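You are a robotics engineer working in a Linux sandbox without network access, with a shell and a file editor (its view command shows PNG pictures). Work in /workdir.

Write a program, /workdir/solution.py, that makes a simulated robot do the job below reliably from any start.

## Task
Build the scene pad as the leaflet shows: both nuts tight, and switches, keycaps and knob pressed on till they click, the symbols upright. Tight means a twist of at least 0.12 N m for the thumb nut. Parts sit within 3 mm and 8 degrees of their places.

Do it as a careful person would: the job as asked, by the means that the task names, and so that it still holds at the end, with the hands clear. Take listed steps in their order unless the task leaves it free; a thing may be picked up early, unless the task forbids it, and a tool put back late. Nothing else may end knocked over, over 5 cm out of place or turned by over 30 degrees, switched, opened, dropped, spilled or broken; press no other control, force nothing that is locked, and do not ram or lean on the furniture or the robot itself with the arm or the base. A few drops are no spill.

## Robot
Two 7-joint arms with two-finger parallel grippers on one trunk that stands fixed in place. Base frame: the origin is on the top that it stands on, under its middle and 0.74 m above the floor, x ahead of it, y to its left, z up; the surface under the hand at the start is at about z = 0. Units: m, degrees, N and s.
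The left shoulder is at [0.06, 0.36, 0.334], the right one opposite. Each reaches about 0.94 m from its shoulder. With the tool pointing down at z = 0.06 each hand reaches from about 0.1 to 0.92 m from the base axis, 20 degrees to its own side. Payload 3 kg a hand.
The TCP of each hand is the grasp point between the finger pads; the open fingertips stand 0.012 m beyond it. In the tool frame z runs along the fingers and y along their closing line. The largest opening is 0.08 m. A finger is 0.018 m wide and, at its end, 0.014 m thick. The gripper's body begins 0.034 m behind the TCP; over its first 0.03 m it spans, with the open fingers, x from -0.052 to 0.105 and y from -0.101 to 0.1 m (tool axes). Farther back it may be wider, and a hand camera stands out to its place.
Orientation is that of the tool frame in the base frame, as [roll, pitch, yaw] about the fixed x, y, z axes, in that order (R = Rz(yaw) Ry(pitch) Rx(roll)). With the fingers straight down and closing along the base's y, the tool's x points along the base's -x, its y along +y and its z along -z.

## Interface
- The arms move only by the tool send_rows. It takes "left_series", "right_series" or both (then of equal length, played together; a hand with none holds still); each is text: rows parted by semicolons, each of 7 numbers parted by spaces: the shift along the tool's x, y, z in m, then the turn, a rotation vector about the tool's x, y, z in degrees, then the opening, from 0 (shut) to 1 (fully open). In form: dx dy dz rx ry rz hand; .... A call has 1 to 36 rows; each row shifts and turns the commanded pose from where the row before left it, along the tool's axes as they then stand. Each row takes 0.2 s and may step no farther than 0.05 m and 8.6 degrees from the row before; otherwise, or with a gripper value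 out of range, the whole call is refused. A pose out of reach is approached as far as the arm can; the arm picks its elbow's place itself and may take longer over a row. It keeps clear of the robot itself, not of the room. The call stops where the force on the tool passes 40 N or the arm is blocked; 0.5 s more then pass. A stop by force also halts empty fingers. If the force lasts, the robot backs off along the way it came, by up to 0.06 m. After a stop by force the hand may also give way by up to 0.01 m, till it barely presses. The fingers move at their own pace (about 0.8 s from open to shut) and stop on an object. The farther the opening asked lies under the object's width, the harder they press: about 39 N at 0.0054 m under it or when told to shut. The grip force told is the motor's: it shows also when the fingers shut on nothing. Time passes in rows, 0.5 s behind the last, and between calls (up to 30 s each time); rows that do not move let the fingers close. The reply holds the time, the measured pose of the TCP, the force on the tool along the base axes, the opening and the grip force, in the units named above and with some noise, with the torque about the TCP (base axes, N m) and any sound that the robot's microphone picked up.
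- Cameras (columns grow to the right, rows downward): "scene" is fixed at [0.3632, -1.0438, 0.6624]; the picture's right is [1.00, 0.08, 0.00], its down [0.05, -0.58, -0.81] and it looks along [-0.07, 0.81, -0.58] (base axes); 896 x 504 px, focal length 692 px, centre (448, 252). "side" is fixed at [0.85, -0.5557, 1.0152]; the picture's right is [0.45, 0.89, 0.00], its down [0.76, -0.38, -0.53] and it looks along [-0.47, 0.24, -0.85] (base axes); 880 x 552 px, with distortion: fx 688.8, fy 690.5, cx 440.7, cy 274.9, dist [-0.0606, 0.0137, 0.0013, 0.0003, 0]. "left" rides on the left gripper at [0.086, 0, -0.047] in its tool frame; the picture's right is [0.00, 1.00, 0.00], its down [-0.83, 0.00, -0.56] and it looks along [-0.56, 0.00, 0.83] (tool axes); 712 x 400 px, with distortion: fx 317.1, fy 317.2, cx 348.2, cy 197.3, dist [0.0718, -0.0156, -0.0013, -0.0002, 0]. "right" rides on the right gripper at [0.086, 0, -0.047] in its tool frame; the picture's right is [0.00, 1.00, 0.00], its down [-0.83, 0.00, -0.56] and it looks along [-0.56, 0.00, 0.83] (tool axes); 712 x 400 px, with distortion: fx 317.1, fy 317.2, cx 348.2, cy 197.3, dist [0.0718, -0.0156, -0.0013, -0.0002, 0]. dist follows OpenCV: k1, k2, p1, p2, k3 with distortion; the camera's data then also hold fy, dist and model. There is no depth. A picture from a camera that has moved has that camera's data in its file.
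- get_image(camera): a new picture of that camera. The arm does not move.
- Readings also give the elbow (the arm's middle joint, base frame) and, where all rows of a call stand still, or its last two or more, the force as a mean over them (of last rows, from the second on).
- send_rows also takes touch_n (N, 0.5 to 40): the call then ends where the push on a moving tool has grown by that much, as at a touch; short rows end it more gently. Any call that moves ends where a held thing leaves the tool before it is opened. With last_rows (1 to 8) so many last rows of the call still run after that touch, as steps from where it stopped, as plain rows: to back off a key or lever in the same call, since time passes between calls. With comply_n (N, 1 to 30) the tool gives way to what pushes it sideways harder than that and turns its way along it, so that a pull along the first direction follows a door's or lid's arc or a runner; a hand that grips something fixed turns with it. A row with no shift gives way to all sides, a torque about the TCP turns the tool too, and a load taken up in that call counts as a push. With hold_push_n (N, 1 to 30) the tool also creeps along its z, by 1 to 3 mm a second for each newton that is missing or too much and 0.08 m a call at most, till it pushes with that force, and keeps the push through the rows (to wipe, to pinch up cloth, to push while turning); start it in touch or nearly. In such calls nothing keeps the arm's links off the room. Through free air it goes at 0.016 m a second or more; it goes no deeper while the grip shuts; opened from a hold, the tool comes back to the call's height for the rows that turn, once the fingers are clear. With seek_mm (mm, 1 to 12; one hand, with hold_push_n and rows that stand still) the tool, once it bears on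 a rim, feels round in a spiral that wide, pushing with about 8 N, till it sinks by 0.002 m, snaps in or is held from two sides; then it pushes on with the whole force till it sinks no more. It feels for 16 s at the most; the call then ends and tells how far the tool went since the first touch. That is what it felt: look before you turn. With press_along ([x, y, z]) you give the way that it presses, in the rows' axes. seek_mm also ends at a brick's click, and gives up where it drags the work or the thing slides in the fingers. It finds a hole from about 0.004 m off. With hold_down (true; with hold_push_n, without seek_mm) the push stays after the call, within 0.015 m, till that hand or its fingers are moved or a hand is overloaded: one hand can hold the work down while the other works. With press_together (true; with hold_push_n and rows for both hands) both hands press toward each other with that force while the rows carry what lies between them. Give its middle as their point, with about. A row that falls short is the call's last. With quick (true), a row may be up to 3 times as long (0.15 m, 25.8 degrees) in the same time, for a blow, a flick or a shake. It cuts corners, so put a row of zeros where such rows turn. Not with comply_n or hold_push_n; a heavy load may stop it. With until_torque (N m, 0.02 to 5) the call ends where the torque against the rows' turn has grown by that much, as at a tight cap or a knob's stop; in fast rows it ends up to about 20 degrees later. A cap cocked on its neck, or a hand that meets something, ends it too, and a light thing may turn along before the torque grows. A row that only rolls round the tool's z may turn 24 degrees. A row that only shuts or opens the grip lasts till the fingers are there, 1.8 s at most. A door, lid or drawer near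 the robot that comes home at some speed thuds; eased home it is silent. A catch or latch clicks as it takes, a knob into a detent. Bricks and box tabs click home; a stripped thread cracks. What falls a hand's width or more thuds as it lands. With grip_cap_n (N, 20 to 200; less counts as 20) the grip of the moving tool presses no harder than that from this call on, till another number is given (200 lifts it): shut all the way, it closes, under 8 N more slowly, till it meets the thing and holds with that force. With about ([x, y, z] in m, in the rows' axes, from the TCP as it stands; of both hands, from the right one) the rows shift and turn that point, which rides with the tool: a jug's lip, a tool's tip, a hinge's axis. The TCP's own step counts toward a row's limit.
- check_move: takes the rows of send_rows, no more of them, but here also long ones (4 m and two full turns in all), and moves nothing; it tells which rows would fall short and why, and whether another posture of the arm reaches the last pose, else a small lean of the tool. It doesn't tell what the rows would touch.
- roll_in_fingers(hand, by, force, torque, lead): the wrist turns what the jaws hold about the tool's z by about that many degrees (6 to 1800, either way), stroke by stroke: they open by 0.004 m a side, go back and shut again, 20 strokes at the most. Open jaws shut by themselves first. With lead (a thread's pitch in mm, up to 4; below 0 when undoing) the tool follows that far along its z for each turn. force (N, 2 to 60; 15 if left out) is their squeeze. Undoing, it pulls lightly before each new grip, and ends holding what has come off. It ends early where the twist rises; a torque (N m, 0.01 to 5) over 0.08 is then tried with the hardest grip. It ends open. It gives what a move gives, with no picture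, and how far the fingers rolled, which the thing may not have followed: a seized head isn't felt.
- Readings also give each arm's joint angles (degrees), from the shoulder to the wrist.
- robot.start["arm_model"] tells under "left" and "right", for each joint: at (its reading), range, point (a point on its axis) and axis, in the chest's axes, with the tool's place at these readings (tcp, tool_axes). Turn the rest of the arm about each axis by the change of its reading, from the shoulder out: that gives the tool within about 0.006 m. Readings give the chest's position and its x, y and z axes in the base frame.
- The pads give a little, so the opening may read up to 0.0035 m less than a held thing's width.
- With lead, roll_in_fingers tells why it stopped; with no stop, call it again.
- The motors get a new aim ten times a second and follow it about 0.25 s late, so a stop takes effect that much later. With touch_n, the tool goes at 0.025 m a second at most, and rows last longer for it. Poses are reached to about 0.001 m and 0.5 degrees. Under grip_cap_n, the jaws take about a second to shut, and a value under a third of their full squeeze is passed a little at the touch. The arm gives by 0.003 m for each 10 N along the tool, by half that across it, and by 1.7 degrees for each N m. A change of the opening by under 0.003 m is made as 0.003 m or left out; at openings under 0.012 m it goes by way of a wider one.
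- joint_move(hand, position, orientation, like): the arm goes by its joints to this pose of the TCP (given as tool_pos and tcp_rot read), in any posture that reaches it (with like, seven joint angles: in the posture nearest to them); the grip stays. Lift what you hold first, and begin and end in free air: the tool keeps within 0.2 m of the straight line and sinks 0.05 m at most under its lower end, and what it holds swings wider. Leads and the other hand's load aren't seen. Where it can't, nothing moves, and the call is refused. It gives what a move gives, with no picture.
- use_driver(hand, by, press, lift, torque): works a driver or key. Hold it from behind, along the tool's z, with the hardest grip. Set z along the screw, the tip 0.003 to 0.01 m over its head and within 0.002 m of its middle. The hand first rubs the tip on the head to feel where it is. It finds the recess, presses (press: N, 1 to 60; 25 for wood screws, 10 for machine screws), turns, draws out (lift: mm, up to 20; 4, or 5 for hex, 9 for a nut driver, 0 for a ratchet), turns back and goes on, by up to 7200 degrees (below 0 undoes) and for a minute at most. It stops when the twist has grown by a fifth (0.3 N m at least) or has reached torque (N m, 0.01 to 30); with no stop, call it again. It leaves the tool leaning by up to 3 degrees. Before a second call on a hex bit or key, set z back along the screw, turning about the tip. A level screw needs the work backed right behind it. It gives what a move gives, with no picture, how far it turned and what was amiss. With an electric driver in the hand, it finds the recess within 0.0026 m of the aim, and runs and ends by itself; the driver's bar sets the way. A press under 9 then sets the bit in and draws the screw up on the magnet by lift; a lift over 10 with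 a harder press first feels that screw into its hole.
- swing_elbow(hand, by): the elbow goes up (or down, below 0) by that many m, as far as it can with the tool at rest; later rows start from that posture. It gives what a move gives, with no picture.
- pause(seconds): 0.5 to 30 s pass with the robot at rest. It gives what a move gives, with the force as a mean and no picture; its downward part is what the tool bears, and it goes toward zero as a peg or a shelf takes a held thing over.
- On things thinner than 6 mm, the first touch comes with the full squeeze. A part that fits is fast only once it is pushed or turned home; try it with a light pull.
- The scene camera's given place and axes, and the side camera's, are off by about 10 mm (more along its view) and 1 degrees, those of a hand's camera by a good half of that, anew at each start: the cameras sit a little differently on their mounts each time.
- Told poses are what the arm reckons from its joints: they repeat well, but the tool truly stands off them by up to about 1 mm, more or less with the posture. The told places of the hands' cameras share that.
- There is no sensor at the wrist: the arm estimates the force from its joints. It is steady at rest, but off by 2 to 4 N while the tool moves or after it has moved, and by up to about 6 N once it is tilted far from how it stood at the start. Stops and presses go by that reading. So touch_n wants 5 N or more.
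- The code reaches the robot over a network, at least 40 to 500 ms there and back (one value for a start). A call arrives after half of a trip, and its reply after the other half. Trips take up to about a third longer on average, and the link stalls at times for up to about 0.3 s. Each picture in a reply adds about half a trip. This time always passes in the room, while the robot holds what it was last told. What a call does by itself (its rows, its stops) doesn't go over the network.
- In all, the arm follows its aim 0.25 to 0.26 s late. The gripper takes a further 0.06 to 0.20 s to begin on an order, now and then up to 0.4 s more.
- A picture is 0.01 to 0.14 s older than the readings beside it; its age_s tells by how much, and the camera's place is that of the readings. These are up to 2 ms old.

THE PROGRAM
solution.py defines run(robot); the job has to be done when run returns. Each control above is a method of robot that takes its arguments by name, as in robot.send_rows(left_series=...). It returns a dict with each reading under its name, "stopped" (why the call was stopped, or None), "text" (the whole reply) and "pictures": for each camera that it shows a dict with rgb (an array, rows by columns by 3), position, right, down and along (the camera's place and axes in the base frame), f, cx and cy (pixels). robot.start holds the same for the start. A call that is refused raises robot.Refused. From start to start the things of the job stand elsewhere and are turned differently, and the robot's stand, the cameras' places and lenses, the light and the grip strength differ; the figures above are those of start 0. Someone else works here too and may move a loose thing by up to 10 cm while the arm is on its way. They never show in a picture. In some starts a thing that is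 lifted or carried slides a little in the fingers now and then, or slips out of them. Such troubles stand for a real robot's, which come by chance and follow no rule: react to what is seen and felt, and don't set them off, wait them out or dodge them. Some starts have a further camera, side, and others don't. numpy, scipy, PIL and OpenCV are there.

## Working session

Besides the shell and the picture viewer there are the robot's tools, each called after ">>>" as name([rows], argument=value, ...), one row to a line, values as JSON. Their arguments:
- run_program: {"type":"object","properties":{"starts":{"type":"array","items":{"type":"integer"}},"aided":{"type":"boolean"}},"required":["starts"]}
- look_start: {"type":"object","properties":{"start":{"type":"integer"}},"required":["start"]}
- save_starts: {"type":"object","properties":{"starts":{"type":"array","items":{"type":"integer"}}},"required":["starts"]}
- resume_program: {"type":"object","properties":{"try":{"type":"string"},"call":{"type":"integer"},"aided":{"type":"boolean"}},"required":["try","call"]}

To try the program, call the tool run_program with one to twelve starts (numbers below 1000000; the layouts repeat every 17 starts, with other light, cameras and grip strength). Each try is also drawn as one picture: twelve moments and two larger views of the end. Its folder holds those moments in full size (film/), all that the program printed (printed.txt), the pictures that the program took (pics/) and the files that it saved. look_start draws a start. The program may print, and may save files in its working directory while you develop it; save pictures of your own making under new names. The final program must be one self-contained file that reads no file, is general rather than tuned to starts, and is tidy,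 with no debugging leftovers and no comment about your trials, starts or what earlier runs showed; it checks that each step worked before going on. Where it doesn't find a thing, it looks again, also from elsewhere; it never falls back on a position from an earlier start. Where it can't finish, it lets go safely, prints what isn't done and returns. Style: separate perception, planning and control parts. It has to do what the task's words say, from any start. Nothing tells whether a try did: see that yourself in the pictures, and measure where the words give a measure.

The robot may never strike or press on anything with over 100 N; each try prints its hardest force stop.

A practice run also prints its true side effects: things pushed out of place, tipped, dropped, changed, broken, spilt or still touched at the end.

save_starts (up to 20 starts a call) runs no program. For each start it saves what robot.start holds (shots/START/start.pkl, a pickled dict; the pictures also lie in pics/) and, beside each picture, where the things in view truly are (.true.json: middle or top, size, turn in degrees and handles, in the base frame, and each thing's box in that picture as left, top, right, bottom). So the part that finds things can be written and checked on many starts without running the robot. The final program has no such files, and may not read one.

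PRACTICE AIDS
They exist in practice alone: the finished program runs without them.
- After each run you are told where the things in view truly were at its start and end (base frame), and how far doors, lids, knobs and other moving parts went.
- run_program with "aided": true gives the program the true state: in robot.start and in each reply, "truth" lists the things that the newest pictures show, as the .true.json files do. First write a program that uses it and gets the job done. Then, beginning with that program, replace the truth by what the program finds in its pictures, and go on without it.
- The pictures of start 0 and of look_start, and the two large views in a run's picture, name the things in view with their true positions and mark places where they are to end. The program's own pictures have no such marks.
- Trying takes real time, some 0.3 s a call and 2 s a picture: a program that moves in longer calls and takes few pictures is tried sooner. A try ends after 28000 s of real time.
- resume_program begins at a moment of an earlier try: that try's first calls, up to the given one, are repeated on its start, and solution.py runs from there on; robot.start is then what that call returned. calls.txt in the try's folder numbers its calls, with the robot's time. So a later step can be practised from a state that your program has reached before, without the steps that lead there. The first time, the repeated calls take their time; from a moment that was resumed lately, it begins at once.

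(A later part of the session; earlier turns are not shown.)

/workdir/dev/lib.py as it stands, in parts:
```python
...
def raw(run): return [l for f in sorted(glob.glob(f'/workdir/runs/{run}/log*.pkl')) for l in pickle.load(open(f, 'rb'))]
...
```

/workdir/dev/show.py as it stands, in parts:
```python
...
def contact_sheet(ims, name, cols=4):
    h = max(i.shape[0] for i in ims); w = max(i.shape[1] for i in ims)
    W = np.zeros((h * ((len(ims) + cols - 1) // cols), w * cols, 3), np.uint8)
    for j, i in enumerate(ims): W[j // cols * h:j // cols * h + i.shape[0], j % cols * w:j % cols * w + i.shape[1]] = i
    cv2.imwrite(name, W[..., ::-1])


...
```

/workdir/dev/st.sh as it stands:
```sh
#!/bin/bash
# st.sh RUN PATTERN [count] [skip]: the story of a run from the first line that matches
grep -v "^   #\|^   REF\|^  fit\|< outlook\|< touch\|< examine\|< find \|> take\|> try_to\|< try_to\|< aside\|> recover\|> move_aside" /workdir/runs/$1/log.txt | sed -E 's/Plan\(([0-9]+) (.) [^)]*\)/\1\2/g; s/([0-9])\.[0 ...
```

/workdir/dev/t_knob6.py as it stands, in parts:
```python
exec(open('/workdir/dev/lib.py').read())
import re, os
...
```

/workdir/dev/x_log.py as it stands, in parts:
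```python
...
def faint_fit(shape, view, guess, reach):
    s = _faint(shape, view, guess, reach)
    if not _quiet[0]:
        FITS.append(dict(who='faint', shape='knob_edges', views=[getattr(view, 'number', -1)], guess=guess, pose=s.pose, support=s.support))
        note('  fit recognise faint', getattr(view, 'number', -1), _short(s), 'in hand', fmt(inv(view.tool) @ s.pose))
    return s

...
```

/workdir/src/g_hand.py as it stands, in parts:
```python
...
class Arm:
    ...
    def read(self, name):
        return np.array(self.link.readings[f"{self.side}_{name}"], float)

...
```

View /workdir/tmp/v.png

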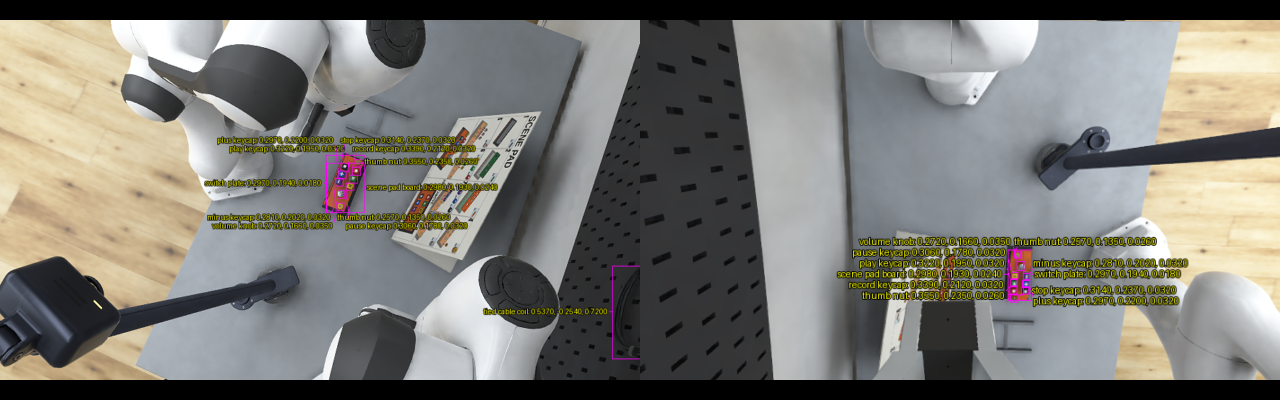

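```bash
cd /workdir && cat > tmp/t9.py <<'E'
exec(open('/workdir/dev/lib.py').read())
ims=[]
for a in sys.argv[1:]:
    s,ns=a.split(':'); run='048_start'+s; ns=[int(n) for n in ns.split(',')]
    R=raw(run)
    for n in ns:
        im=cv2.imdecode(R[n]['pic']['rgb'],1)[:, 110:600].copy(); cv2.putText(im,f'{s} {n}',(5,20),0,0.6,(255,255,0),2); ims.append(im)
contact_sheet(ims,'/workdir/tmp/v.png',3)
E
bash dev/st.sh 048_start48 "SABOTAGE plate" 34 | grep -v "> find \|> mount\|next_to" | cut -c1-90 | paste - - | cut -c1-170; echo; bash dev/st.sh 048_start49 "SABOTAGE knob" 400 | grep -v "> find \|> mount\|next_to\|clear_pad\|stray\|STRAY\| 0\.[0-3][0-9]/" | cut -c1-70 | head -50| paste - - | cut -c1-150; for s in 40 43; do grep -v "^   #" runs/048_start$s/log.txt | grep -A200 "mount (knob" | grep -v "fit \|outlook" | cut -c1-100 | head -14; done
```

```text
SABOTAGE plate 68	! SETBACK in mount the plate slipped out of the fingers
> examine (plate, [348 -151 8 | 90]) 	  d plate 28 [348 -149 7 | 3 4 -88] 0.99/166
< to_seat ()	< out_of_corner ()
> drag_off (plate, [348 -149 7 | 3 4 -88]) 	< drag (left, [362 -149 25 | 180 0 91], [397 -149 25 | 180 0 91])
> examine (plate, [383 -148 7 | 3 4 -88]) 	  d plate 29 [381 -149 9 | -0 6 -87] 0.93/162
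< to_seat ()	< out_of_corner ()
> make_room ([381 -149 9 | -0 6 -87]) 	> examine (record, [365 -127 0 | 0]) 
  d record 30 [358 -124 -0 | 3] 0.25/72	> examine (record, [352 -73 0 | 0]) 
  d record 31 [352 -64 -0 | 36] 0.23/72	> examine (pause, [341 -244 0 | 0]) 
  d pause 32 [346 -245 -1 | 123] 0.94/84	< out_of_corner (12l, 15l, 18l ..16)
> set_down ([387 70 0 | -89]) 	> examine (plate, [384 -151 8 | 90]) 
  d plate 37 [382 -150 7 | -0 6 -87] 0.96/166	< to_seat ()
< out_of_corner ()	> make_room ([382 -150 7 | -0 6 -87]) 
> examine (record, [365 -127 0 | 0]) 	  d record 38 [365 -129 0 | 89] 0.00/72
> examine (record, [352 -73 0 | 0]) 	

SABOTAGE knob table	! SETBACK in mount the knob slipped out of the fingers
> examine (knob, [417 294 0 | 0]) 	  d knob 195 [427 285 0 | 0] 0.48/106
> examine (knob, [430 112 0 | 0]) 	> examine (knob, [408 310 0 | 0]) 
> examine (knob, [400 346 0 | 0]) 	> examine (knob, [474 469 0 | 0]) 
> examine (knob, [488 395 0 | 0]) 	> examine (knob, [407 368 0 | 0]) 
  d knob 227 [411 361 0 | 0] 0.61/107	< to_seat ()
< out_of_corner ()	> make_room ([411 361 0 | 0]) 
! SETBACK in make_room a part lies out of reach	> examine (knob, [415 295 0 | 0]) 
  d knob 230 [424 333 0 | 0] 0.40/127	> examine (knob, [419 320 0 | 0]) 
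> examine (knob, [512 315 0 | 0]) 	> examine (knob, [484 387 0 | 0]) 
  d knob 236 [488 399 0 | 0] 0.58/116	< to_seat ()
< out_of_corner ()	> make_room ([488 399 0 | 0]) 
> examine (knob, [510 369 0 | 0]) 	> examine (knob, [488 457 0 | 0]) 
> examine (knob, [409 304 0 | 0]) 	! SETBACK in make_room a part lies out of reach
> examine (knob, [413 300 0 | 0]) 	  d knob 245 [428 316 0 | 0] 0.40/128
> examine (knob, [489 459 0 | 0]) 	> examine (knob, [485 402 0 | 0]) 
  d knob 249 [495 383 0 | 0] 0.41/113	> examine (knob, [433 107 0 | 0]) 
> examine (knob, [420 320 0 | 0]) 	  d knob 252 [429 311 0 | 0] 0.40/114
> examine (knob, [393 426 0 | 0]) 	> examine (knob, [518 336 0 | 0]) 
> examine (knob, [404 386 0 | 0]) 	  d knob 257 [413 376 0 | 0] 0.45/129
> examine (knob, [473 466 0 | 0]) 	> examine (knob, [410 363 0 | 0]) 
  d knob 261 [414 362 0 | 0] 0.60/114	< to_seat ()
< out_of_corner ()	> make_room ([414 362 0 | 0]) 
> examine (knob, [391 436 0 | 0]) 	  d knob 263 [376 446 0 | 0] 0.45/112
> examine (knob, [489 389 0 | 0]) 	  d knob 265 [489 382 0 | 0] 0.43/114
> mount (knob) 
> portray_pad () 
> find (knob) 
> examine (knob, [360.99 -168.28 0.00 | 0.00 0.00 0.00]) 
  discover knob 238 [366.25 -165.17 0.00 | 0.00 0.00 0.00] 1.00/135 from [361.35 -164.64 0.00 | 0.00
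< examine (knob, [366.25 -165.17 0.00 | 0.00 0.00 0.00]) 0.4s
< find (knob, [366.25 -165.17 0.00 | 0.00 0.00 0.00]) 0.4s
< to_seat (Plan(12 l [-0.00 0.00 16.40 | 180.00 0.00 180.00]), Plan(14 l [-0.00 0.00 16.40 | 180.00 
> try_to_take (knob, [366.25 -165.17 0.00 | 0.00 0.00 0.00], Plan(12 l [-0.00 0.00 16.40 | 180.00 0.
> take (knob, [366.25 -165.17 0.00 | 0.00 0.00 0.00], Plan(12 l [-0.00 0.00 16.40 | 180.00 0.00 180.
< touch True 0.0s
< try_to_take True 0.4s
> insert (knob, [38.00 -0.00 27.00 | -0.00 0.00 -0.00]) 
< touch True 0.0s
> mount (knob) 
> portray_pad () 
> find (knob) 
> examine (knob, [320.87 -10.95 0.00 | 0.00 0.00 0.00]) 
  discover knob 230 [319.11 -2.06 0.00 | 0.00 0.00 0.00] 0.86/136 from [320.90 -6.68 0.00 | 0.00 0.0
< examine (knob, [319.11 -2.06 0.00 | 0.00 0.00 0.00]) 0.4s
< find (knob, [319.11 -2.06 0.00 | 0.00 0.00 0.00]) 0.4s
< to_seat (Plan(14 r [0.00 -0.00 16.40 | 180.00 0.00 -60.00]), Plan(15 r [-0.00 -0.00 16.40 | -180.0
> try_to_take (knob, [319.11 -2.06 0.00 | 0.00 0.00 0.00], Plan(14 r [0.00 -0.00 16.40 | 180.00 0.00
> take (knob, [319.11 -2.06 0.00 | 0.00 0.00 0.00], Plan(14 r [0.00 -0.00 16.40 | 180.00 0.00 -60.00
< touch True 0.0s
< try_to_take True 0.4s
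> insert (knob, [38.00 0.00 27.00 | 0.00 0.00 60.00]) 
< touch True 0.0s
```

```bash
cd /workdir && for s in 40 43; do echo == $s; awk '/> insert \(knob/{f=1} f' runs/048_start$s/log.txt | grep "faint\|track_pad\|< touch\|rows {'touch" | sed -E 's/ q \[[^]]*\]//; s/ Mz.*//; s/fit recognise faint/hold/; s/fit track_pad built_edges/pad/; s/moved.*//' | awk '!/hold/ || !seen[$2]++' | cut -c1-150 | head -24; done; python tmp/t9.py 53:180,181 48:29 49:227 40:243 43:235
```

```text
== 40
  hold 242 [275.52 -284.40 68.20 | 0.51 0.06 -92.24] 1.53/63 in hand [0.39 0.25 16.30 | -179.97 0.29 -179.79]
  pad  [242] [276.07 -246.81 1.27 | -0.00 0.30 -91.99] 0.97/133 
  hold 243 [275.15 -284.12 41.07 | 0.02 -0.06 -91.74] 1.49/63 in hand [0.42 0.39 16.30 | -179.97 0.29 -179.79]
  pad  [243] [275.95 -247.04 1.44 | -0.22 -0.21 -92.04] 0.96/112 
   #1330 2772.8 l 14 rows {'touch_n': 5} [274.3, -285.0, 53.7] [-179.6, -0.1, 88.3]  F [-1.1, 1.2, 1.3]
   #1331 2774.3 l 10 rows {'touch_n': 5} [274.4, -285.3, 53.7] [-179.6, -0.1, 88.3]  F [-1.1, 1.3, 1.2]
< touch True 0.0s
  hold 244 [274.86 -284.54 41.07 | -0.24 -0.12 -91.99] 1.47/64 in hand [0.45 0.46 16.30 | -179.97 0.29 -179.79]
  pad  [244] [276.10 -247.06 1.27 | -0.21 -0.18 -92.03] 0.93/110 
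   #1335 2780.7 l 14 rows {'touch_n': 5} [274.1, -285.1, 54.1] [-179.6, -0.1, 88.3]  F [0.1, 0.0, 0.0]
   #1336 2782.3 l 11 rows {'touch_n': 5} [273.9, -284.7, 54.1] [-179.6, -0.1, 88.3]  F [0.0, -0.1, 0.4]
< touch True 0.0s
  hold 245 [274.57 -284.36 41.17 | -0.24 -0.13 -91.98] 1.50/63 in hand [0.43 0.36 16.30 | -179.97 0.29 -179.79]
  pad  [245] [276.09 -247.08 1.36 | -0.20 -0.20 -92.03] 0.95/111 
   #1340 2789.0 l 14 rows {'touch_n': 5} [274.4, -286.7, 52.7] [-179.7, -0.1, 88.3]  F [-0.3, 1.1, -0.3]
   #1341 2790.6 l 9 rows {'touch_n': 5} [274.2, -286.6, 52.8] [-179.7, -0.1, 88.3]  F [-0.5, 0.0, -0.9]
< touch True 0.0s
  hold 246 [274.87 -285.05 41.27 | -0.24 -0.12 -91.98] 1.43/63 in hand [0.44 0.46 16.30 | -179.97 0.29 -179.79]
  pad  [246] [275.95 -247.05 1.28 | -0.20 -0.19 -92.08] 0.95/110 
   #1349 2804.6 l 13 rows {'touch_n': 5} [273.5, -285.4, 53.8] [-179.7, -0.2, 88.3]  F [-0.8, -0.9, 2.1]
   #1350 2806.3 l 10 rows {'touch_n': 5} [273.5, -285.6, 53.8] [-179.7, -0.2, 88.3]  F [-0.5, -1.1, 2.3]
< touch True 0.0s
  hold 247 [274.14 -284.04 41.14 | -0.22 -0.10 -92.02] 1.45/63 in hand [0.43 0.37 16.30 | -179.97 0.29 -179.79]
  pad  [247] [275.95 -246.98 1.60 | -0.23 -0.19 -92.10] 0.96/112 
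== 43
  hold 234 [225.88 -38.79 69.29 | 0.10 -0.45 -30.92] 1.07/67 in hand [-0.21 0.41 16.40 | 179.91 -0.01 -60.31]
  pad  [234] [225.24 -1.52 1.09 | 0.09 -0.07 -91.08] 0.94/62 
  hold 235 [224.06 -40.24 41.84 | -0.12 0.01 -30.90] 0.92/64 in hand [-0.21 0.34 16.40 | 179.91 -0.01 -60.31]
  pad  [235] [224.76 -1.31 1.67 | -0.03 0.27 -91.04] 0.91/43 
   #1223 2716.6 r 15 rows {'touch_n': 5} [223.9, -40.8, 53.2] [179.9, -0.1, -91.0]  F [0.3, 2.2, 2.2]
   #1224 2718.2 r 11 rows {'touch_n': 5} [224.0, -40.8, 53.2] [179.9, -0.2, -91.1]  F [0.4, 2.2, 1.8]
< touch True 0.0s
  hold 236 [224.49 -39.84 41.35 | -0.11 0.02 -30.91] 0.86/62 in hand [-0.20 0.32 16.40 | 179.91 -0.01 -60.31]
  pad  [236] [224.80 -1.29 1.69 | -0.06 0.30 -91.03] 0.91/46 
   #1230 2728.7 r 15 rows {'touch_n': 5} [223.3, -41.2, 54.1] [179.9, 0.3, -91.6]  F [-0.5, 2.6, 1.0]
   #1231 2730.3 r 12 rows {'touch_n': 5} [223.4, -41.0, 53.5] [179.9, 0.3, -91.6]  F [-0.5, 0.0, -0.1]
   #1232 2731.8 r 11 rows {'touch_n': 5} [223.7, -40.6, 53.2] [179.9, 0.4, -91.6]  F [-0.9, 0.7, 0.6]
< touch True 0.0s
  hold 237 [223.58 -39.54 41.00 | 0.34 0.23 -31.41] 0.86/62 in hand [-0.25 0.73 16.40 | 179.91 -0.01 -60.31]
  pad  [237] [224.86 -1.16 1.52 | -0.05 0.34 -90.99] 0.91/47 
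   #1237 2740.3 r 14 rows {'touch_n': 5} [224.6, -39.5, 53.3] [179.9, 0.4, -91.0]  F [-1.6, 2.1, 1.3]
   #1238 2741.8 r 11 rows {'touch_n': 5} [224.5, -39.5, 53.3] [179.9, 0.4, -91.0]  F [-1.5, 2.9, 0.4]
< touch True 0.0s
  hold 238 [224.85 -38.88 40.38 | 0.33 0.22 -30.90] 1.02/64 in hand [-0.23 0.30 16.40 | 179.91 -0.01 -60.31]
  pad  [238] [224.95 -1.40 1.42 | -0.03 0.30 -91.02] 0.91/45 
  hold 239 [223.53 -39.66 41.12 | 0.35 0.24 -31.41] 0.88/63 in hand [-0.23 0.49 16.40 | 179.91 -0.01 -60.31]
  pad  [239] [224.87 -1.26 1.48 | -0.07 0.30 -91.00] 0.91/45 
   #1244 2750.9 r 14 rows {'touch_n': 5} [223.1, -40.7, 53.3] [179.9, 0.4, -91.6]  F [-1.2, 2.3, 1.9]
   #1245 2752.5 r 11 rows {'touch_n': 5} [223.1, -40.7, 53.3] [179.9, 0.4, -91.6]  F [-1.3, 2.2, 2.0]
```

View /workdir/tmp/v.png

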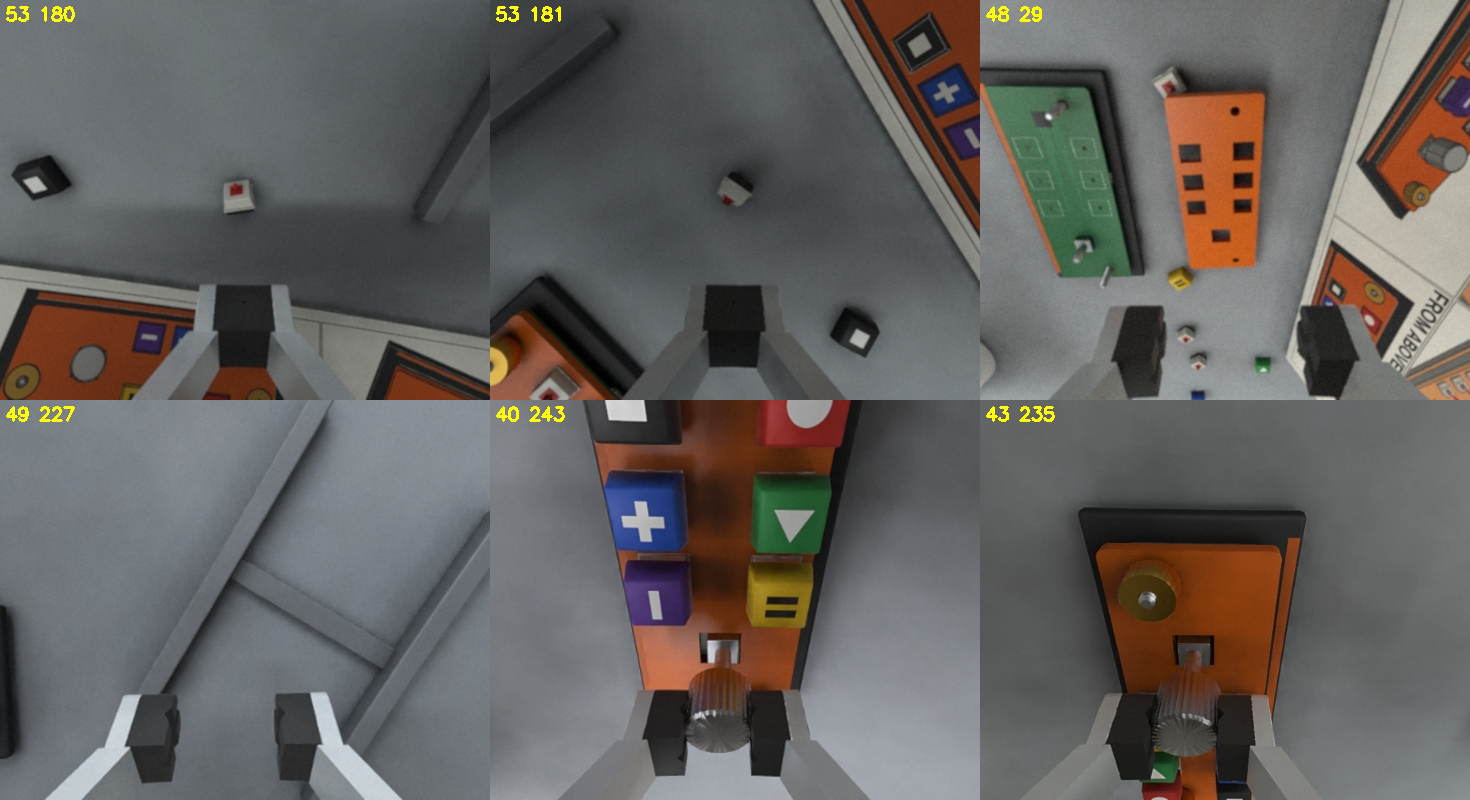

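```bash
cd /workdir; wc -l src/*.py; cat src/h_job.py
```

```text
   126 src/a_head.py
   264 src/b_sight.py
   201 src/c_shapes.py
   247 src/c_spot.py
   202 src/c_watch.py
   111 src/d_kin.py
   190 src/e_room.py
   273 src/f_grasp.py
   240 src/g_hand.py
   588 src/h_job.py
  2442 total


# ======================================================================================================
# The job
# ======================================================================================================

THREAD_PITCH = 0.8 * MM
ROW_MARGIN = 5.5 * MM                                       # how far the fingers can open between the rows of keys
NUDGES = 0.5 * MM * np.array([(0, 0), (1, 0), (-1, 0), (0, 1), (0, -1), (2, 0), (-2, 0), (1, 1), (-1, -1), (1, -1), (-1, 1),
                              (3, 0), (-3, 0), (2, 1), (-2, -1), (2, -1), (-2, 1)])


class Job:
    def __init__(self, robot):
        self.link = Link(robot)
        self.room = Room([Arm(self.link, side) for side in SIDES])
        self.arm = self.room.arms[0]                        # the one at work; the other waits on its perch
        self.calibrated = []
        self.dice = np.random.default_rng(0)
        self.survey = []                                    # the first views of the table, each with its arm
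        self.bench = self.planner = self.portrait = None
        self.setbacks = 0

    @property
    def arms(self):
        """The arms that can be used, the one at work first; only that one while it holds something."""
        return [self.arm] if self.arm.kind else sorted(self.calibrated, key=lambda arm: arm is not self.arm)

    # ---- getting about -------------------------------------------------------------------------------

    def lift_clear(self):
        """Draws the hand back along its fingers, or straight up if the arm can't follow that."""
        arm, clear = self.arm, hovering(self.arm.kind, self.arm.aim)
        with suppress(NoWay):
            if clear[2, 3] > arm.aim[2, 3] + 5 * MM:
                arm.move(clear, 0.015)
        if arm.aim[2, 3] < HOVER - 0.01:
            arm.rise(HOVER - arm.aim[2, 3], 0.015)

    def park(self):
        self.lift_clear()
        self.arm.travel(self.room, PERCH, self.dice)

    def go(self, arm, q):
        if arm is not self.arm:
            self.park()
            self.arm = arm
        self.lift_clear()
        arm.travel(self.room, q, self.dice)

    def go_over(self, arm, kind, tool):
        self.room.clutter = None
        q, _ = self.room.posture(arm, hovering(kind, tool), tool, arm.load)
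        if q is None:
            raise NoWay(f"the place of the {kind.name} is out of reach")
        self.go(arm, q)

    # ---- looking -------------------------------------------------------------------------------------

    def picture(self, arm):
        """A view with the held part, the robot and the leaflet marked as hiding the rest."""
        view = arm.look()
        if arm.kind:
            self.watch_hold(view)
            view.hide(box_corners(view.tool @ arm.held, arm.kind.size, MM))
        view.hide_balls(self.room.in_the_way(arm, arm.q), 2 * MM)
        if self.bench:
            view.hide(leaflet_corners(self.bench.leaflet), 5)
        return view

    def look(self):
        view = self.picture(self.arm)
        self.bench.note(view)
        return view

    def look_at(self, point, distance, leans=ANY_WAY):
        for _ in range(3):
            outlook = self.planner.outlook(self.arms, point, distance, leans)
            if not outlook:
                return None
            with suppress(NoWay):
                self.go(*outlook)
                return self.look()

    def get_bearings(self):
        """Finds the leaflet and the base from high up."""
        for arm in self.room.arms:
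            arm.rise(0.06)
        for roll in (0, 50, -50, 0):
            for arm in sorted(self.room.arms, key=lambda arm: -arm.pose[0, 3]):
                arm.travel(self.room, PERCH + roll * np.eye(7)[6], self.dice)
            self.survey += [(arm, self.picture(arm)) for arm in self.room.arms]
            leaflet, base = find_leaflet_and_base([view for _, view in self.survey])
            if leaflet is not None and base is not None:
                break
        else:
            raise Setback("the base or the leaflet wasn't found")
        for arm in self.room.arms:
            arm.travel(self.room, PERCH, self.dice)
        self.room.furnish(leaflet, base[:3, 1])
        self.bench = Bench(leaflet, base)
        self.planner = Planner(self.room, self.bench, self.dice)
        for _, view in self.survey:
            self.bench.note_sheets(view.without(leaflet_corners(leaflet)))

    def calibrate(self, arm):
        """Learns from the bare base how the camera sits on the hand."""
        views, mounts = [], []
        for q in self.planner.calibration_postures(arm):
            self.go(arm, q)
            views.append(self.picture(arm))
            mounts.append(place_of(inv(arm.told_pose) @ views[-1].told))
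            if len(views) == 1 and not self.bench.track_pad(views, wide=True):
                raise Setback("the base wasn't seen again")
        found = camera_fix_and_base(views, level(*place_of(self.bench.pad)[:2], 0, yaw_of(self.bench.pad)))
        if found is None:
            raise Setback(f"the views of the {arm.side} camera don't agree")
        arm.camera_fix, self.bench.pad = found
        arm.mount, arm.reading_fix = frame(np.mean(mounts[:4], 0), MOUNT[:3, :3]), np.eye(4)
        with suppress(NoWay):
            self.feel_deck(arm)
        for view in views + [view for owner, view in self.survey if owner is arm]:
            view.fix = arm.camera_fix
        self.bench.leaflet = fit_leaflet([view for _, view in self.survey], self.bench.leaflet)
        self.room.furnish(self.bench.leaflet, self.bench.pad[:3, 1])
        for view in views:
            self.bench.note(view)
        self.calibrated.append(arm)

    def feel_deck(self, arm):
        """Touches the base, and so learns how high over the fingertips the camera is."""
        touching = self.planner.easiest(arm, [self.bench.pad @ level(0, 0, DECK_Z, yaw) @ TIPS_TO_TOOL for yaw in (0, 180)])
        self.go_over(arm, NUT, touching)
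        arm.grip(0)
        arm.move(raised(touching, 8 * MM), 0.02)
        if arm.touch(touching[2, 3] - 6 * MM):
            arm.table_z = tips_of(arm.pose)[2] - DECK_Z
            view = self.picture(arm)
            base = settle(base_edges, [view], self.bench.pad, (3 * MM, 3 * MM, 3 * MM, 0.2, 0.2, 1), (12, 8, 5, 3, 2, 1.5))
            error = (inv(base.pose) @ view.tool @ shift(z=FINGERTIP))[2, 3] - DECK_Z
            if base.support > 0.5 and abs(error) < 2.5 * MM:
                arm.camera_fix = inv(MOUNT) @ shift(z=-error) @ MOUNT @ arm.camera_fix
        self.lift_clear()
        arm.grip(0.04)

    def examine(self, kind, lead):
        """From close looks at the lead: the kind, or the one that stands for it as it has fallen, and its pose; or None."""
        found, margin = None, 0.0
        for leans in (ANY_WAY, FROM_ABOVE):
            view = self.look_at(place_of(lead), 0.24 if kind.name in SHEET_COLOURS else 0.16, leans)
            if not view:
                break
            leads = [pose for pose in self.bench.leads(kind, unlikely=True) if apart(pose, lead) < 0.03]
            lead, view = min(leads, key=partial(apart, lead), default=lead), view.before_robot()
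            lies = self.bench.other_lies(kind, lead)
            for lie in [kind] + lies:
                sighting = discover(lie, view, lead)
                if sighting.support - lie.sure > margin:
                    found, margin = (lie, self.bench.as_laid(lie, sighting.pose)), sighting.support - lie.sure
                if lie is kind and margin > 0.2:
                    break
            if margin > 0.12 or not lies:
                break
        return found

    def find(self, kind):
        """How and where a loose part of this kind lies; searches the table outward from the pad if none is known."""
        for doubted in (self.bench.false_leads(), [], []):
            while True:
                leads = [lead for lead in self.bench.leads(kind, unlikely=not len(self.bench.unseen))
                         if all(apart(lead, other) > 0.015 for other in doubted)]
                if leads:
                    found = self.examine(kind, leads[0])
                    if found:
                        return found
                    doubted.append(leads[0])
                elif len(self.bench.unseen):
                    self.look_at(self.bench.next_to_search(), 0.32)
                else:
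                    break
            self.bench.missed(kind)
        raise Lost(f"no {kind.name} was found")

    def see_again(self, kind, part):
        sighting = locate(kind, self.look().before_robot(), part)
        if kind.marks is None:                              # a fallen part shows badly from the side
            return sighting.pose if sighting.support > kind.sure and kind.name != "knob" else part
        if sighting.support < 0.85 * kind.sure:
            self.bench.letdowns.append(part)
            raise Setback(f"the {kind.name} isn't where it was")
        return sighting.pose

    def watch_hold(self, view):
        """Measures the held part in the fingers, where it may have slid down."""
        arm, kind, held = self.arm, self.arm.kind, view.tool @ self.arm.held
        sheet = kind.name in SHEET_COLOURS
        if kind.marks is None or not sheet and tilt_of(arm.held) > 8:    # there is no telling from such a view
            return
        sighting = recognise(kind, view, held, (2 * MM, 2 * MM, MM, 2, 2, 2) if sheet else (MM, MM, 0.2 * MM, 0.2, 0.2, 1))
        if sighting.support < kind.sure + 0.13 or kind is KNOB:
            spreads = (2 * MM, 2 * MM, 2 * MM, 4, 4, 4) if sheet else (0.4 * MM, 0.4 * MM, MM, 2, 2, 2)
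            slid = best(recognise(kind, view, raised(held, -depth * MM), spreads) for depth in range(-4, 14))
            if slid.support > sighting.support + (0 if sheet else 0.15):
                sighting = slid
        arm.held_well = sighting.support > 0.85 * kind.sure
        if arm.held_well:
            arm.held = inv(view.tool) @ sighting.pose

    def watch_pad(self, earlier=()):
        """Measures the held part and the pad in a new view, which is returned."""
        view = self.picture(self.arm)
        if not self.arm.held_well:
            raise Setback(f"the {self.arm.kind.name} doesn't sit well in the fingers")
        if not self.bench.track_pad([*earlier, view]) and not self.bench.track_pad([view], wide=True):
            self.find_pad()
            raise Setback("the pad wasn't where it had been")
        return view

    def find_pad(self):
        for distance in (0.22, 0.36):
            view = self.look_at(place_of(self.bench.pad), distance)
            if view and (self.bench.track_pad([view]) or self.bench.track_pad([view], wide=True)):
                return
        raise Setback("the pad wasn't found")

    def portray_pad(self):
        """Keeps a view of the pad, against which a part that falls on it will show."""
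        self.portrait = None
        view = self.look_at(apply(self.bench.pad, (0, 0, PLATE_Z)), 0.25, FROM_ABOVE)
        if view and self.bench.track_pad([view]):
            self.portrait = Portrait(self.arm, view, self.bench.pad)

    def find_stray(self):
        """Points of the pad's frame that fill a thing which wasn't there in the portrait; or None."""
        arm, old_view, old_pad = self.portrait
        for _ in range(3):
            pad = self.bench.pad
            q, _ = self.room.posture(arm, pad @ inv(old_pad) @ old_view.tool)
            if q is None:
                break
            self.go(arm, q)
            view = self.look()
            if not self.bench.track_pad([view]):
                self.find_pad()
            elif apart(pad, self.bench.pad) < 5 * MM:
                return self.bench.stray(self.portrait, view)

    # ---- taking and putting down ---------------------------------------------------------------------

    def take(self, kind, part, plan):
        arm, sheet = plan.arm, kind.name in SHEET_COLOURS
        self.go_over(arm, kind, part @ plan.grip)
        arm.grip(opening_for(kind))
        part = self.see_again(kind, part)
        tool = part @ plan.grip
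        near = backed(tool, max(0.026 if kind is BOARD else 0.018, 0.06 - (plan.grip @ MOUNT)[2, 3]))
        if not arm.can_reach(near, raised(tool, 2 * MM), tool):
            raise NoWay(f"the {arm.side} hand can't get at the {kind.name} this way")
        arm.move(near, 0.02)
        part = self.see_again(kind, part)
        tool = part @ plan.grip
        landing = raised(tool, 3 * MM)
        arm.move(backed(landing, 0.015), 0.02)
        arm.steer(backed(landing, 0.013), 0.8 * MM)
        if tilt_of(tool) > 5:
            arm.touch(landing[2, 3], backed)
        over_table = lowest_point(plan.grip)
        arm.touch(tool[2, 3] - (0 if sheet else over_table + 4 * MM))
        error = arm.pose[2, 3] - tool[2, 3] + (0 if sheet else over_table)
        if error > 3 * MM:
            raise NoWay(f"the fingers met something at the {kind.name}")
        if not sheet:                                       # the table that was felt gives the part's true height
            part = raised(part, error)
            arm.table_z = part[2, 3]
            arm.rise(over_table + 0.3 * MM)
        self.close_on(kind, part)
        self.bench.taken(kind, part)
        arm.move(backed(raised(arm.aim, 5 * MM), 7 * MM), 4 * MM)
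        self.lift_clear()
        self.picture(arm)

    def close_on(self, kind, part):
        arm, opening = self.arm, self.arm.opening
        arm.grip(0)
        least = 8 * MM if kind.marks is None else kind.width - 5 * MM
        if not least < arm.gap < min(kind.width + 0.4 * kind.size[0], opening - MM):
            arm.grip(opening)
            raise NoWay(f"the fingers missed the {kind.name}")
        arm.kind, arm.held, arm.held_gap = kind, inv(arm.pose) @ part, arm.gap
        self.link.clicked = False
        if kind.name not in SHEET_COLOURS:
            arm.held[1, 3] = 0.0

    def release(self, kind, margin):
        self.arm.kind = None
        self.arm.grip(kind.width + margin)

    def touch_down(self):
        self.arm.touch(self.arm.pose[2, 3] - lowest_point(self.arm.pose) - 4 * MM)

    def set_down(self, goal):
        """Puts the held part on the table."""
        arm, kind = self.arm, self.arm.kind
        self.go_over(arm, kind, goal @ inv(arm.held))
        self.look()
        tool = goal @ inv(arm.held)
        if not fingers_clear(tool, opening_for(kind), self.bench.clutter()):
            raise Setback("the free spot is taken")
        arm.move(raised(tool, 0.025), 0.02)
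        self.touch_down()
        excess = (arm.pose @ arm.held)[2, 3] - goal[2, 3]
        part = raised(arm.pose @ arm.held, -excess)
        arm.held = inv(arm.pose) @ part
        if excess > (0.016 if kind.name in SHEET_COLOURS else 0.008):
            self.bench.laid_down(KNOB, part)                # the part that is most easily overlooked
            raise Setback("the spot isn't bare table")
        self.release(kind, 0.012)
        self.bench.laid_down(kind, part)
        self.lift_clear()

    def put_aside(self):
        arm = self.arm
        self.lift_clear()
        plans = self.planner.aside(arm.kind, [Plan(0, arm, inv(arm.held), None)])
        if not plans:
            raise Setback(f"there is no room to put the {arm.kind.name} down")
        self.set_down(plans[0].goal)

    def try_to_take(self, kind, part, plan):
        """Tells whether the part was taken; a way that doesn't work isn't planned again."""
        try:
            self.take(kind, part, plan)
        except NoWay as setback:
            if self.arm.kind:
                raise
            print(f"Trying another way, as {setback}.")
            self.planner.failed.append((plan.arm, part @ plan.grip))
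        return self.arm.kind is not None

    def move_aside(self, kind, part, plans):
        if self.try_to_take(kind, part, plans[0]):
            self.set_down(plans[0].goal)

    def make_room(self, part):
        """Moves the nearest loose part that can be taken away from this one."""
        for kind, lead in self.bench.neighbours(part):
            neighbour = self.examine(kind, lead)
            plans = neighbour and self.planner.out_of_corner(self.arms, *neighbour)
            if plans:
                return self.move_aside(*neighbour, plans)
        self.planner.failed.clear()
        raise Setback("a part lies out of reach")

    def drag_off(self, kind, part):
        """Draws a sheet away from the pad, with the shut fingers on its top."""
        arm, start, end = self.planner.drag(self.arms, kind, part)
        self.go_over(arm, kind, start)
        arm.grip(0)
        arm.move(raised(start, 0.02), 0.02)
        if arm.touch(start[2, 3] - 8 * MM):
            arm.wipe(inv(start) @ end, 8)
            self.bench.laid_down(kind, end @ inv(start) @ part)
        self.lift_clear()
        arm.grip(0.04)

    def pluck(self, kind, stray, attempt):
        """Takes what lies astray on the pad to a free spot."""
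        options = self.planner.off_pad(self.arms, stray)
        if not options:
            raise Setback("what lies on the pad can't be reached")
        plan, opening = options[4 * attempt % len(options)]
        arm, tool = plan.arm, self.bench.pad @ plan.grip
        self.go_over(arm, kind, tool)
        arm.grip(opening)
        arm.steer(raised(tool, 0.05 - tips_of(tool)[2]), 0.6 * MM)
        arm.touch(tool[2, 3])
        self.close_on(lump_of(kind), raised(arm.pose @ inv(TIPS_TO_TOOL), -6 * MM))
        arm.rise(0.016, 4 * MM)
        self.put_aside()

    # ---- fitting -------------------------------------------------------------------------------------

    def insert(self, seat, goal):
        """Lowers the held part into its seat as far as it goes lightly."""
        arm, sheet = self.arm, seat.kind.name in SHEET_COLOURS

        def over_seat(height):
            return raised(self.bench.pad @ goal @ inv(arm.held), height)

        self.go_over(arm, seat.kind, over_seat(0))
        if sheet:                                           # step aside as far as there is room, since the sheet hides the pad
            across = self.bench.pad[:3, 1]
            with suppress(NoWay):
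                arm.move(frame(-0.08 * across * np.sign(across @ arm.aim[:3, 0] + 0.5)) @ arm.aim, 0.02)
        overview = self.watch_pad()
        arm.move(hovering(seat.kind, over_seat(0)), 0.02)
        arm.move(over_seat(seat.entry + 0.015), 0.02)
        arm.move(over_seat(seat.entry + 3 * MM), 4 * MM)
        drift = np.zeros(3)
        for nudge in NUDGES:
            for _ in range(2):
                self.watch_pad([overview] if sheet else [])
                target, before = frame(-drift) @ over_seat(seat.entry + 3 * MM) @ shift(*nudge), arm.aim
                arm.steer(target, lever=0.1 if sheet else 0.01)
                if norm(place_of(arm.aim) - place_of(before)) < 1.5 * MM:
                    break
            start = arm.pose
            arm.touch(start[2, 3] - self.over_home(seat) - MM)
            if self.over_home(seat) < seat.entered:
                return
            drift = np.clip(tips_of(arm.pose) - tips_of(start), -0.5 * MM, 0.5 * MM) * [1, 1, 0]
            arm.rise(start[2, 3] - arm.pose[2, 3], 4 * MM)
        raise Setback(f"the {seat.label} didn't go in")

    def over_home(self, seat):
        """How far the held part is over its place."""
        return (self.arm.pose @ self.arm.held)[2, 3] - self.arm.table_z - seat.pose[2, 3]

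    def screw_tight(self, seat):
        """Turns the held nut down its stud till it has resisted twice, and then a little more."""
        arm, height, stops = self.arm, self.over_home(seat), 0
        home = place_of(raised(arm.pose @ arm.held, -height))

        def line_up():                                      # the hand drifts from stroke to stroke
            arm.move(raised(level(*home, yaw_of(arm.pose @ DOWN)) @ NUT.grips[0] @ TIPS_TO_TOOL, max(height, 0.0)), 2 * MM)

        if arm.held[2, 3] - FINGERTIP - NUT.grips[0][2, 3] > 1.5 * MM:
            self.release(NUT, ROW_MARGIN)
            line_up()
        arm.kind = None
        while stops < 2:
            turned, reason = arm.screw(450, THREAD_PITCH, 0.2)
            height -= THREAD_PITCH * turned / 360
            if reason and "twist" not in reason or height < -3.5 * MM:
                raise Setback(f"the {seat.label} doesn't get tight")
            stops += bool(reason)
            line_up()
        if height > 2.5 * MM:
            arm.screw(-720, -THREAD_PITCH, 0.3)
            raise Setback(f"the {seat.label} jammed on its way down")
        arm.screw(90, THREAD_PITCH, 0.3)

    def touch_top(self, seat, height):
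        """Feels with the shut fingers for the top of a part that stands in its seat, at most that far over its place."""
        arm, top = self.planner.at_seat([self.arm], seat)
        top = raised(top, arm.table_z + height - self.bench.pad[2, 3])
        if apart(arm.pose, top) > 0.01:
            self.go_over(arm, seat.kind, top)
        else:
            top = top @ turn("z", round(yaw_of(inv(top) @ arm.pose) / 180) * 180)
            arm.rise(top[2, 3] + 0.01 - arm.pose[2, 3], 5 * MM)
        arm.grip(0)
        arm.steer(raised(top, 0.007), 0.5 * MM)
        arm.touch(top[2, 3] - height - 3 * MM)
        arm.held = inv(TIPS_TO_TOOL) @ shift(z=-seat.kind.size[2])

    def press_home(self, seat):
        """Presses the part till it clicks: gently in the fingers, where it would slide, and then from above."""
        arm, height = self.arm, self.over_home(seat)
        if arm.kind:
            if seat.kind is not SWITCH:
                arm.press(24, height + MM)
            self.release(seat.kind, ROW_MARGIN)
            if not self.link.clicked:
                self.touch_top(seat, height)
        if not self.link.clicked:
            arm.press(37, 0.012)
        if not self.link.clicked:
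            raise Setback(f"the {seat.label} didn't click")

    def fasten(self, seat):
        """Makes the part that stands in its seat fast, and lets go of it."""
        if seat.kind.name in SHEET_COLOURS:
            self.arm.press(9, 0.02)
            if self.over_home(seat) > 2.2 * MM:
                raise Setback(f"the {seat.label} doesn't lie flat")
            self.release(seat.kind, 0.012)
        elif seat.kind is NUT:
            try:
                self.screw_tight(seat)
            finally:
                self.release(NUT, ROW_MARGIN)
        else:
            self.press_home(seat)

    def clear_pad(self, seat):
        """Takes off what has fallen on the pad. Tells whether the part is found standing in its seat instead."""
        for attempt in range(6):
            stray = self.find_stray()
            if stray is None:
                return False
            if not attempt and norm(stray.mean(0)[:2] - seat.pose[:2, 3]) < 5 * MM:
                self.touch_top(seat, seat.entry + 3 * MM)
                if -1.5 * MM < self.over_home(seat) < seat.entered and self.setbacks % 3:
                    return True
            else:
                with suppress(NoWay):
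                    self.pluck(seat.kind, stray, attempt + self.setbacks - 1)
                self.recover()
        raise Setback("a part lies astray on the pad")

    def fetch(self, seat):
        """Takes a part for the seat, by way of a free spot if it lies awkwardly. Returns its goal in the pad."""
        for attempt in range(16):
            kind, part = self.find(seat.kind)
            upright = kind is seat.kind
            direct = self.planner.to_seat(self.arms, part, seat) if upright else []
            cost = direct[0].cost if direct else np.inf
            detours = [] if upright else self.planner.rolls(self.arms, kind, part)
            if not detours and cost > EASY + 20 * attempt:
                detours = self.planner.out_of_corner(self.arms, kind, part)
            if detours and detours[0].cost < cost - 15:
                self.move_aside(kind, part, detours)
            elif direct:
                fair = [plan for plan in direct if plan.cost < cost + 40]
                plan = fair[self.setbacks % len(fair)]
                if self.try_to_take(kind, part, plan):
                    return plan.goal
            elif kind.name in SHEET_COLOURS and self.bench.at_pad(part):
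                self.drag_off(kind, part)
            else:
                self.make_room(part)
        raise Setback(f"the {seat.kind.name} couldn't be taken")

    def mount(self, seat):
        if seat.kind.name in SMALL_KINDS and not self.setbacks:
            self.portray_pad()
        if not (self.setbacks and self.portrait and self.clear_pad(seat)):
            self.insert(seat, self.fetch(seat))
        self.fasten(seat)
        self.bench.mounted.append(seat)

    # ---- the whole -----------------------------------------------------------------------------------

    def recover(self):
        """Empties the fingers; a part that has clicked home stays there."""
        if self.arm.kind and self.link.clicked:
            self.release(self.arm.kind, ROW_MARGIN)
        elif self.arm.kind:
            self.put_aside()
        self.lift_clear()

    def let_go(self):
        """Lowers what couldn't be put aside onto whatever is under it."""
        if self.arm.kind:
            self.touch_down()
            self.release(self.arm.kind, 0.012)

    def persist(self, action, *arguments, tries=10):
        """Tries again after each setback, with empty fingers; raises the last one if nothing helps."""
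        for self.setbacks in range(tries):
            try:
                if self.setbacks:
                    self.recover()
                return action(*arguments)
            except Setback as setback:
                print(f"Setback: {setback}.")
                if isinstance(setback, Dropped):
                    self.bench.dropped(setback.kind, setback.place)
                if isinstance(setback, Lost) or self.setbacks == tries - 1:
                    raise

    def build(self):
        self.get_bearings()
        for arm in self.room.arms:
            with suppress(Setback):
                self.persist(self.calibrate, arm, tries=3)
        if not self.calibrated:
            raise Setback("no camera could be calibrated")
        for seat in SEATS:
            self.persist(self.mount, seat)

    def finish(self):
        """Puts down what is still held, takes the hands away and tells what isn't done."""
        for action in (self.recover, self.let_go, self.park) if self.bench else ():
            with suppress(Setback):
                self.persist(action, tries=3)
        missing = [seat.label for seat in SEATS if not self.bench or seat not in self.bench.mounted]
        print(f"Not done: {', '.join(missing)}." if missing else "The scene pad is built.")


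def run(robot):
    job = Job(robot)
    try:
        job.build()
    except Setback as setback:
        print(f"Giving up: {setback}.")
    job.finish()
```

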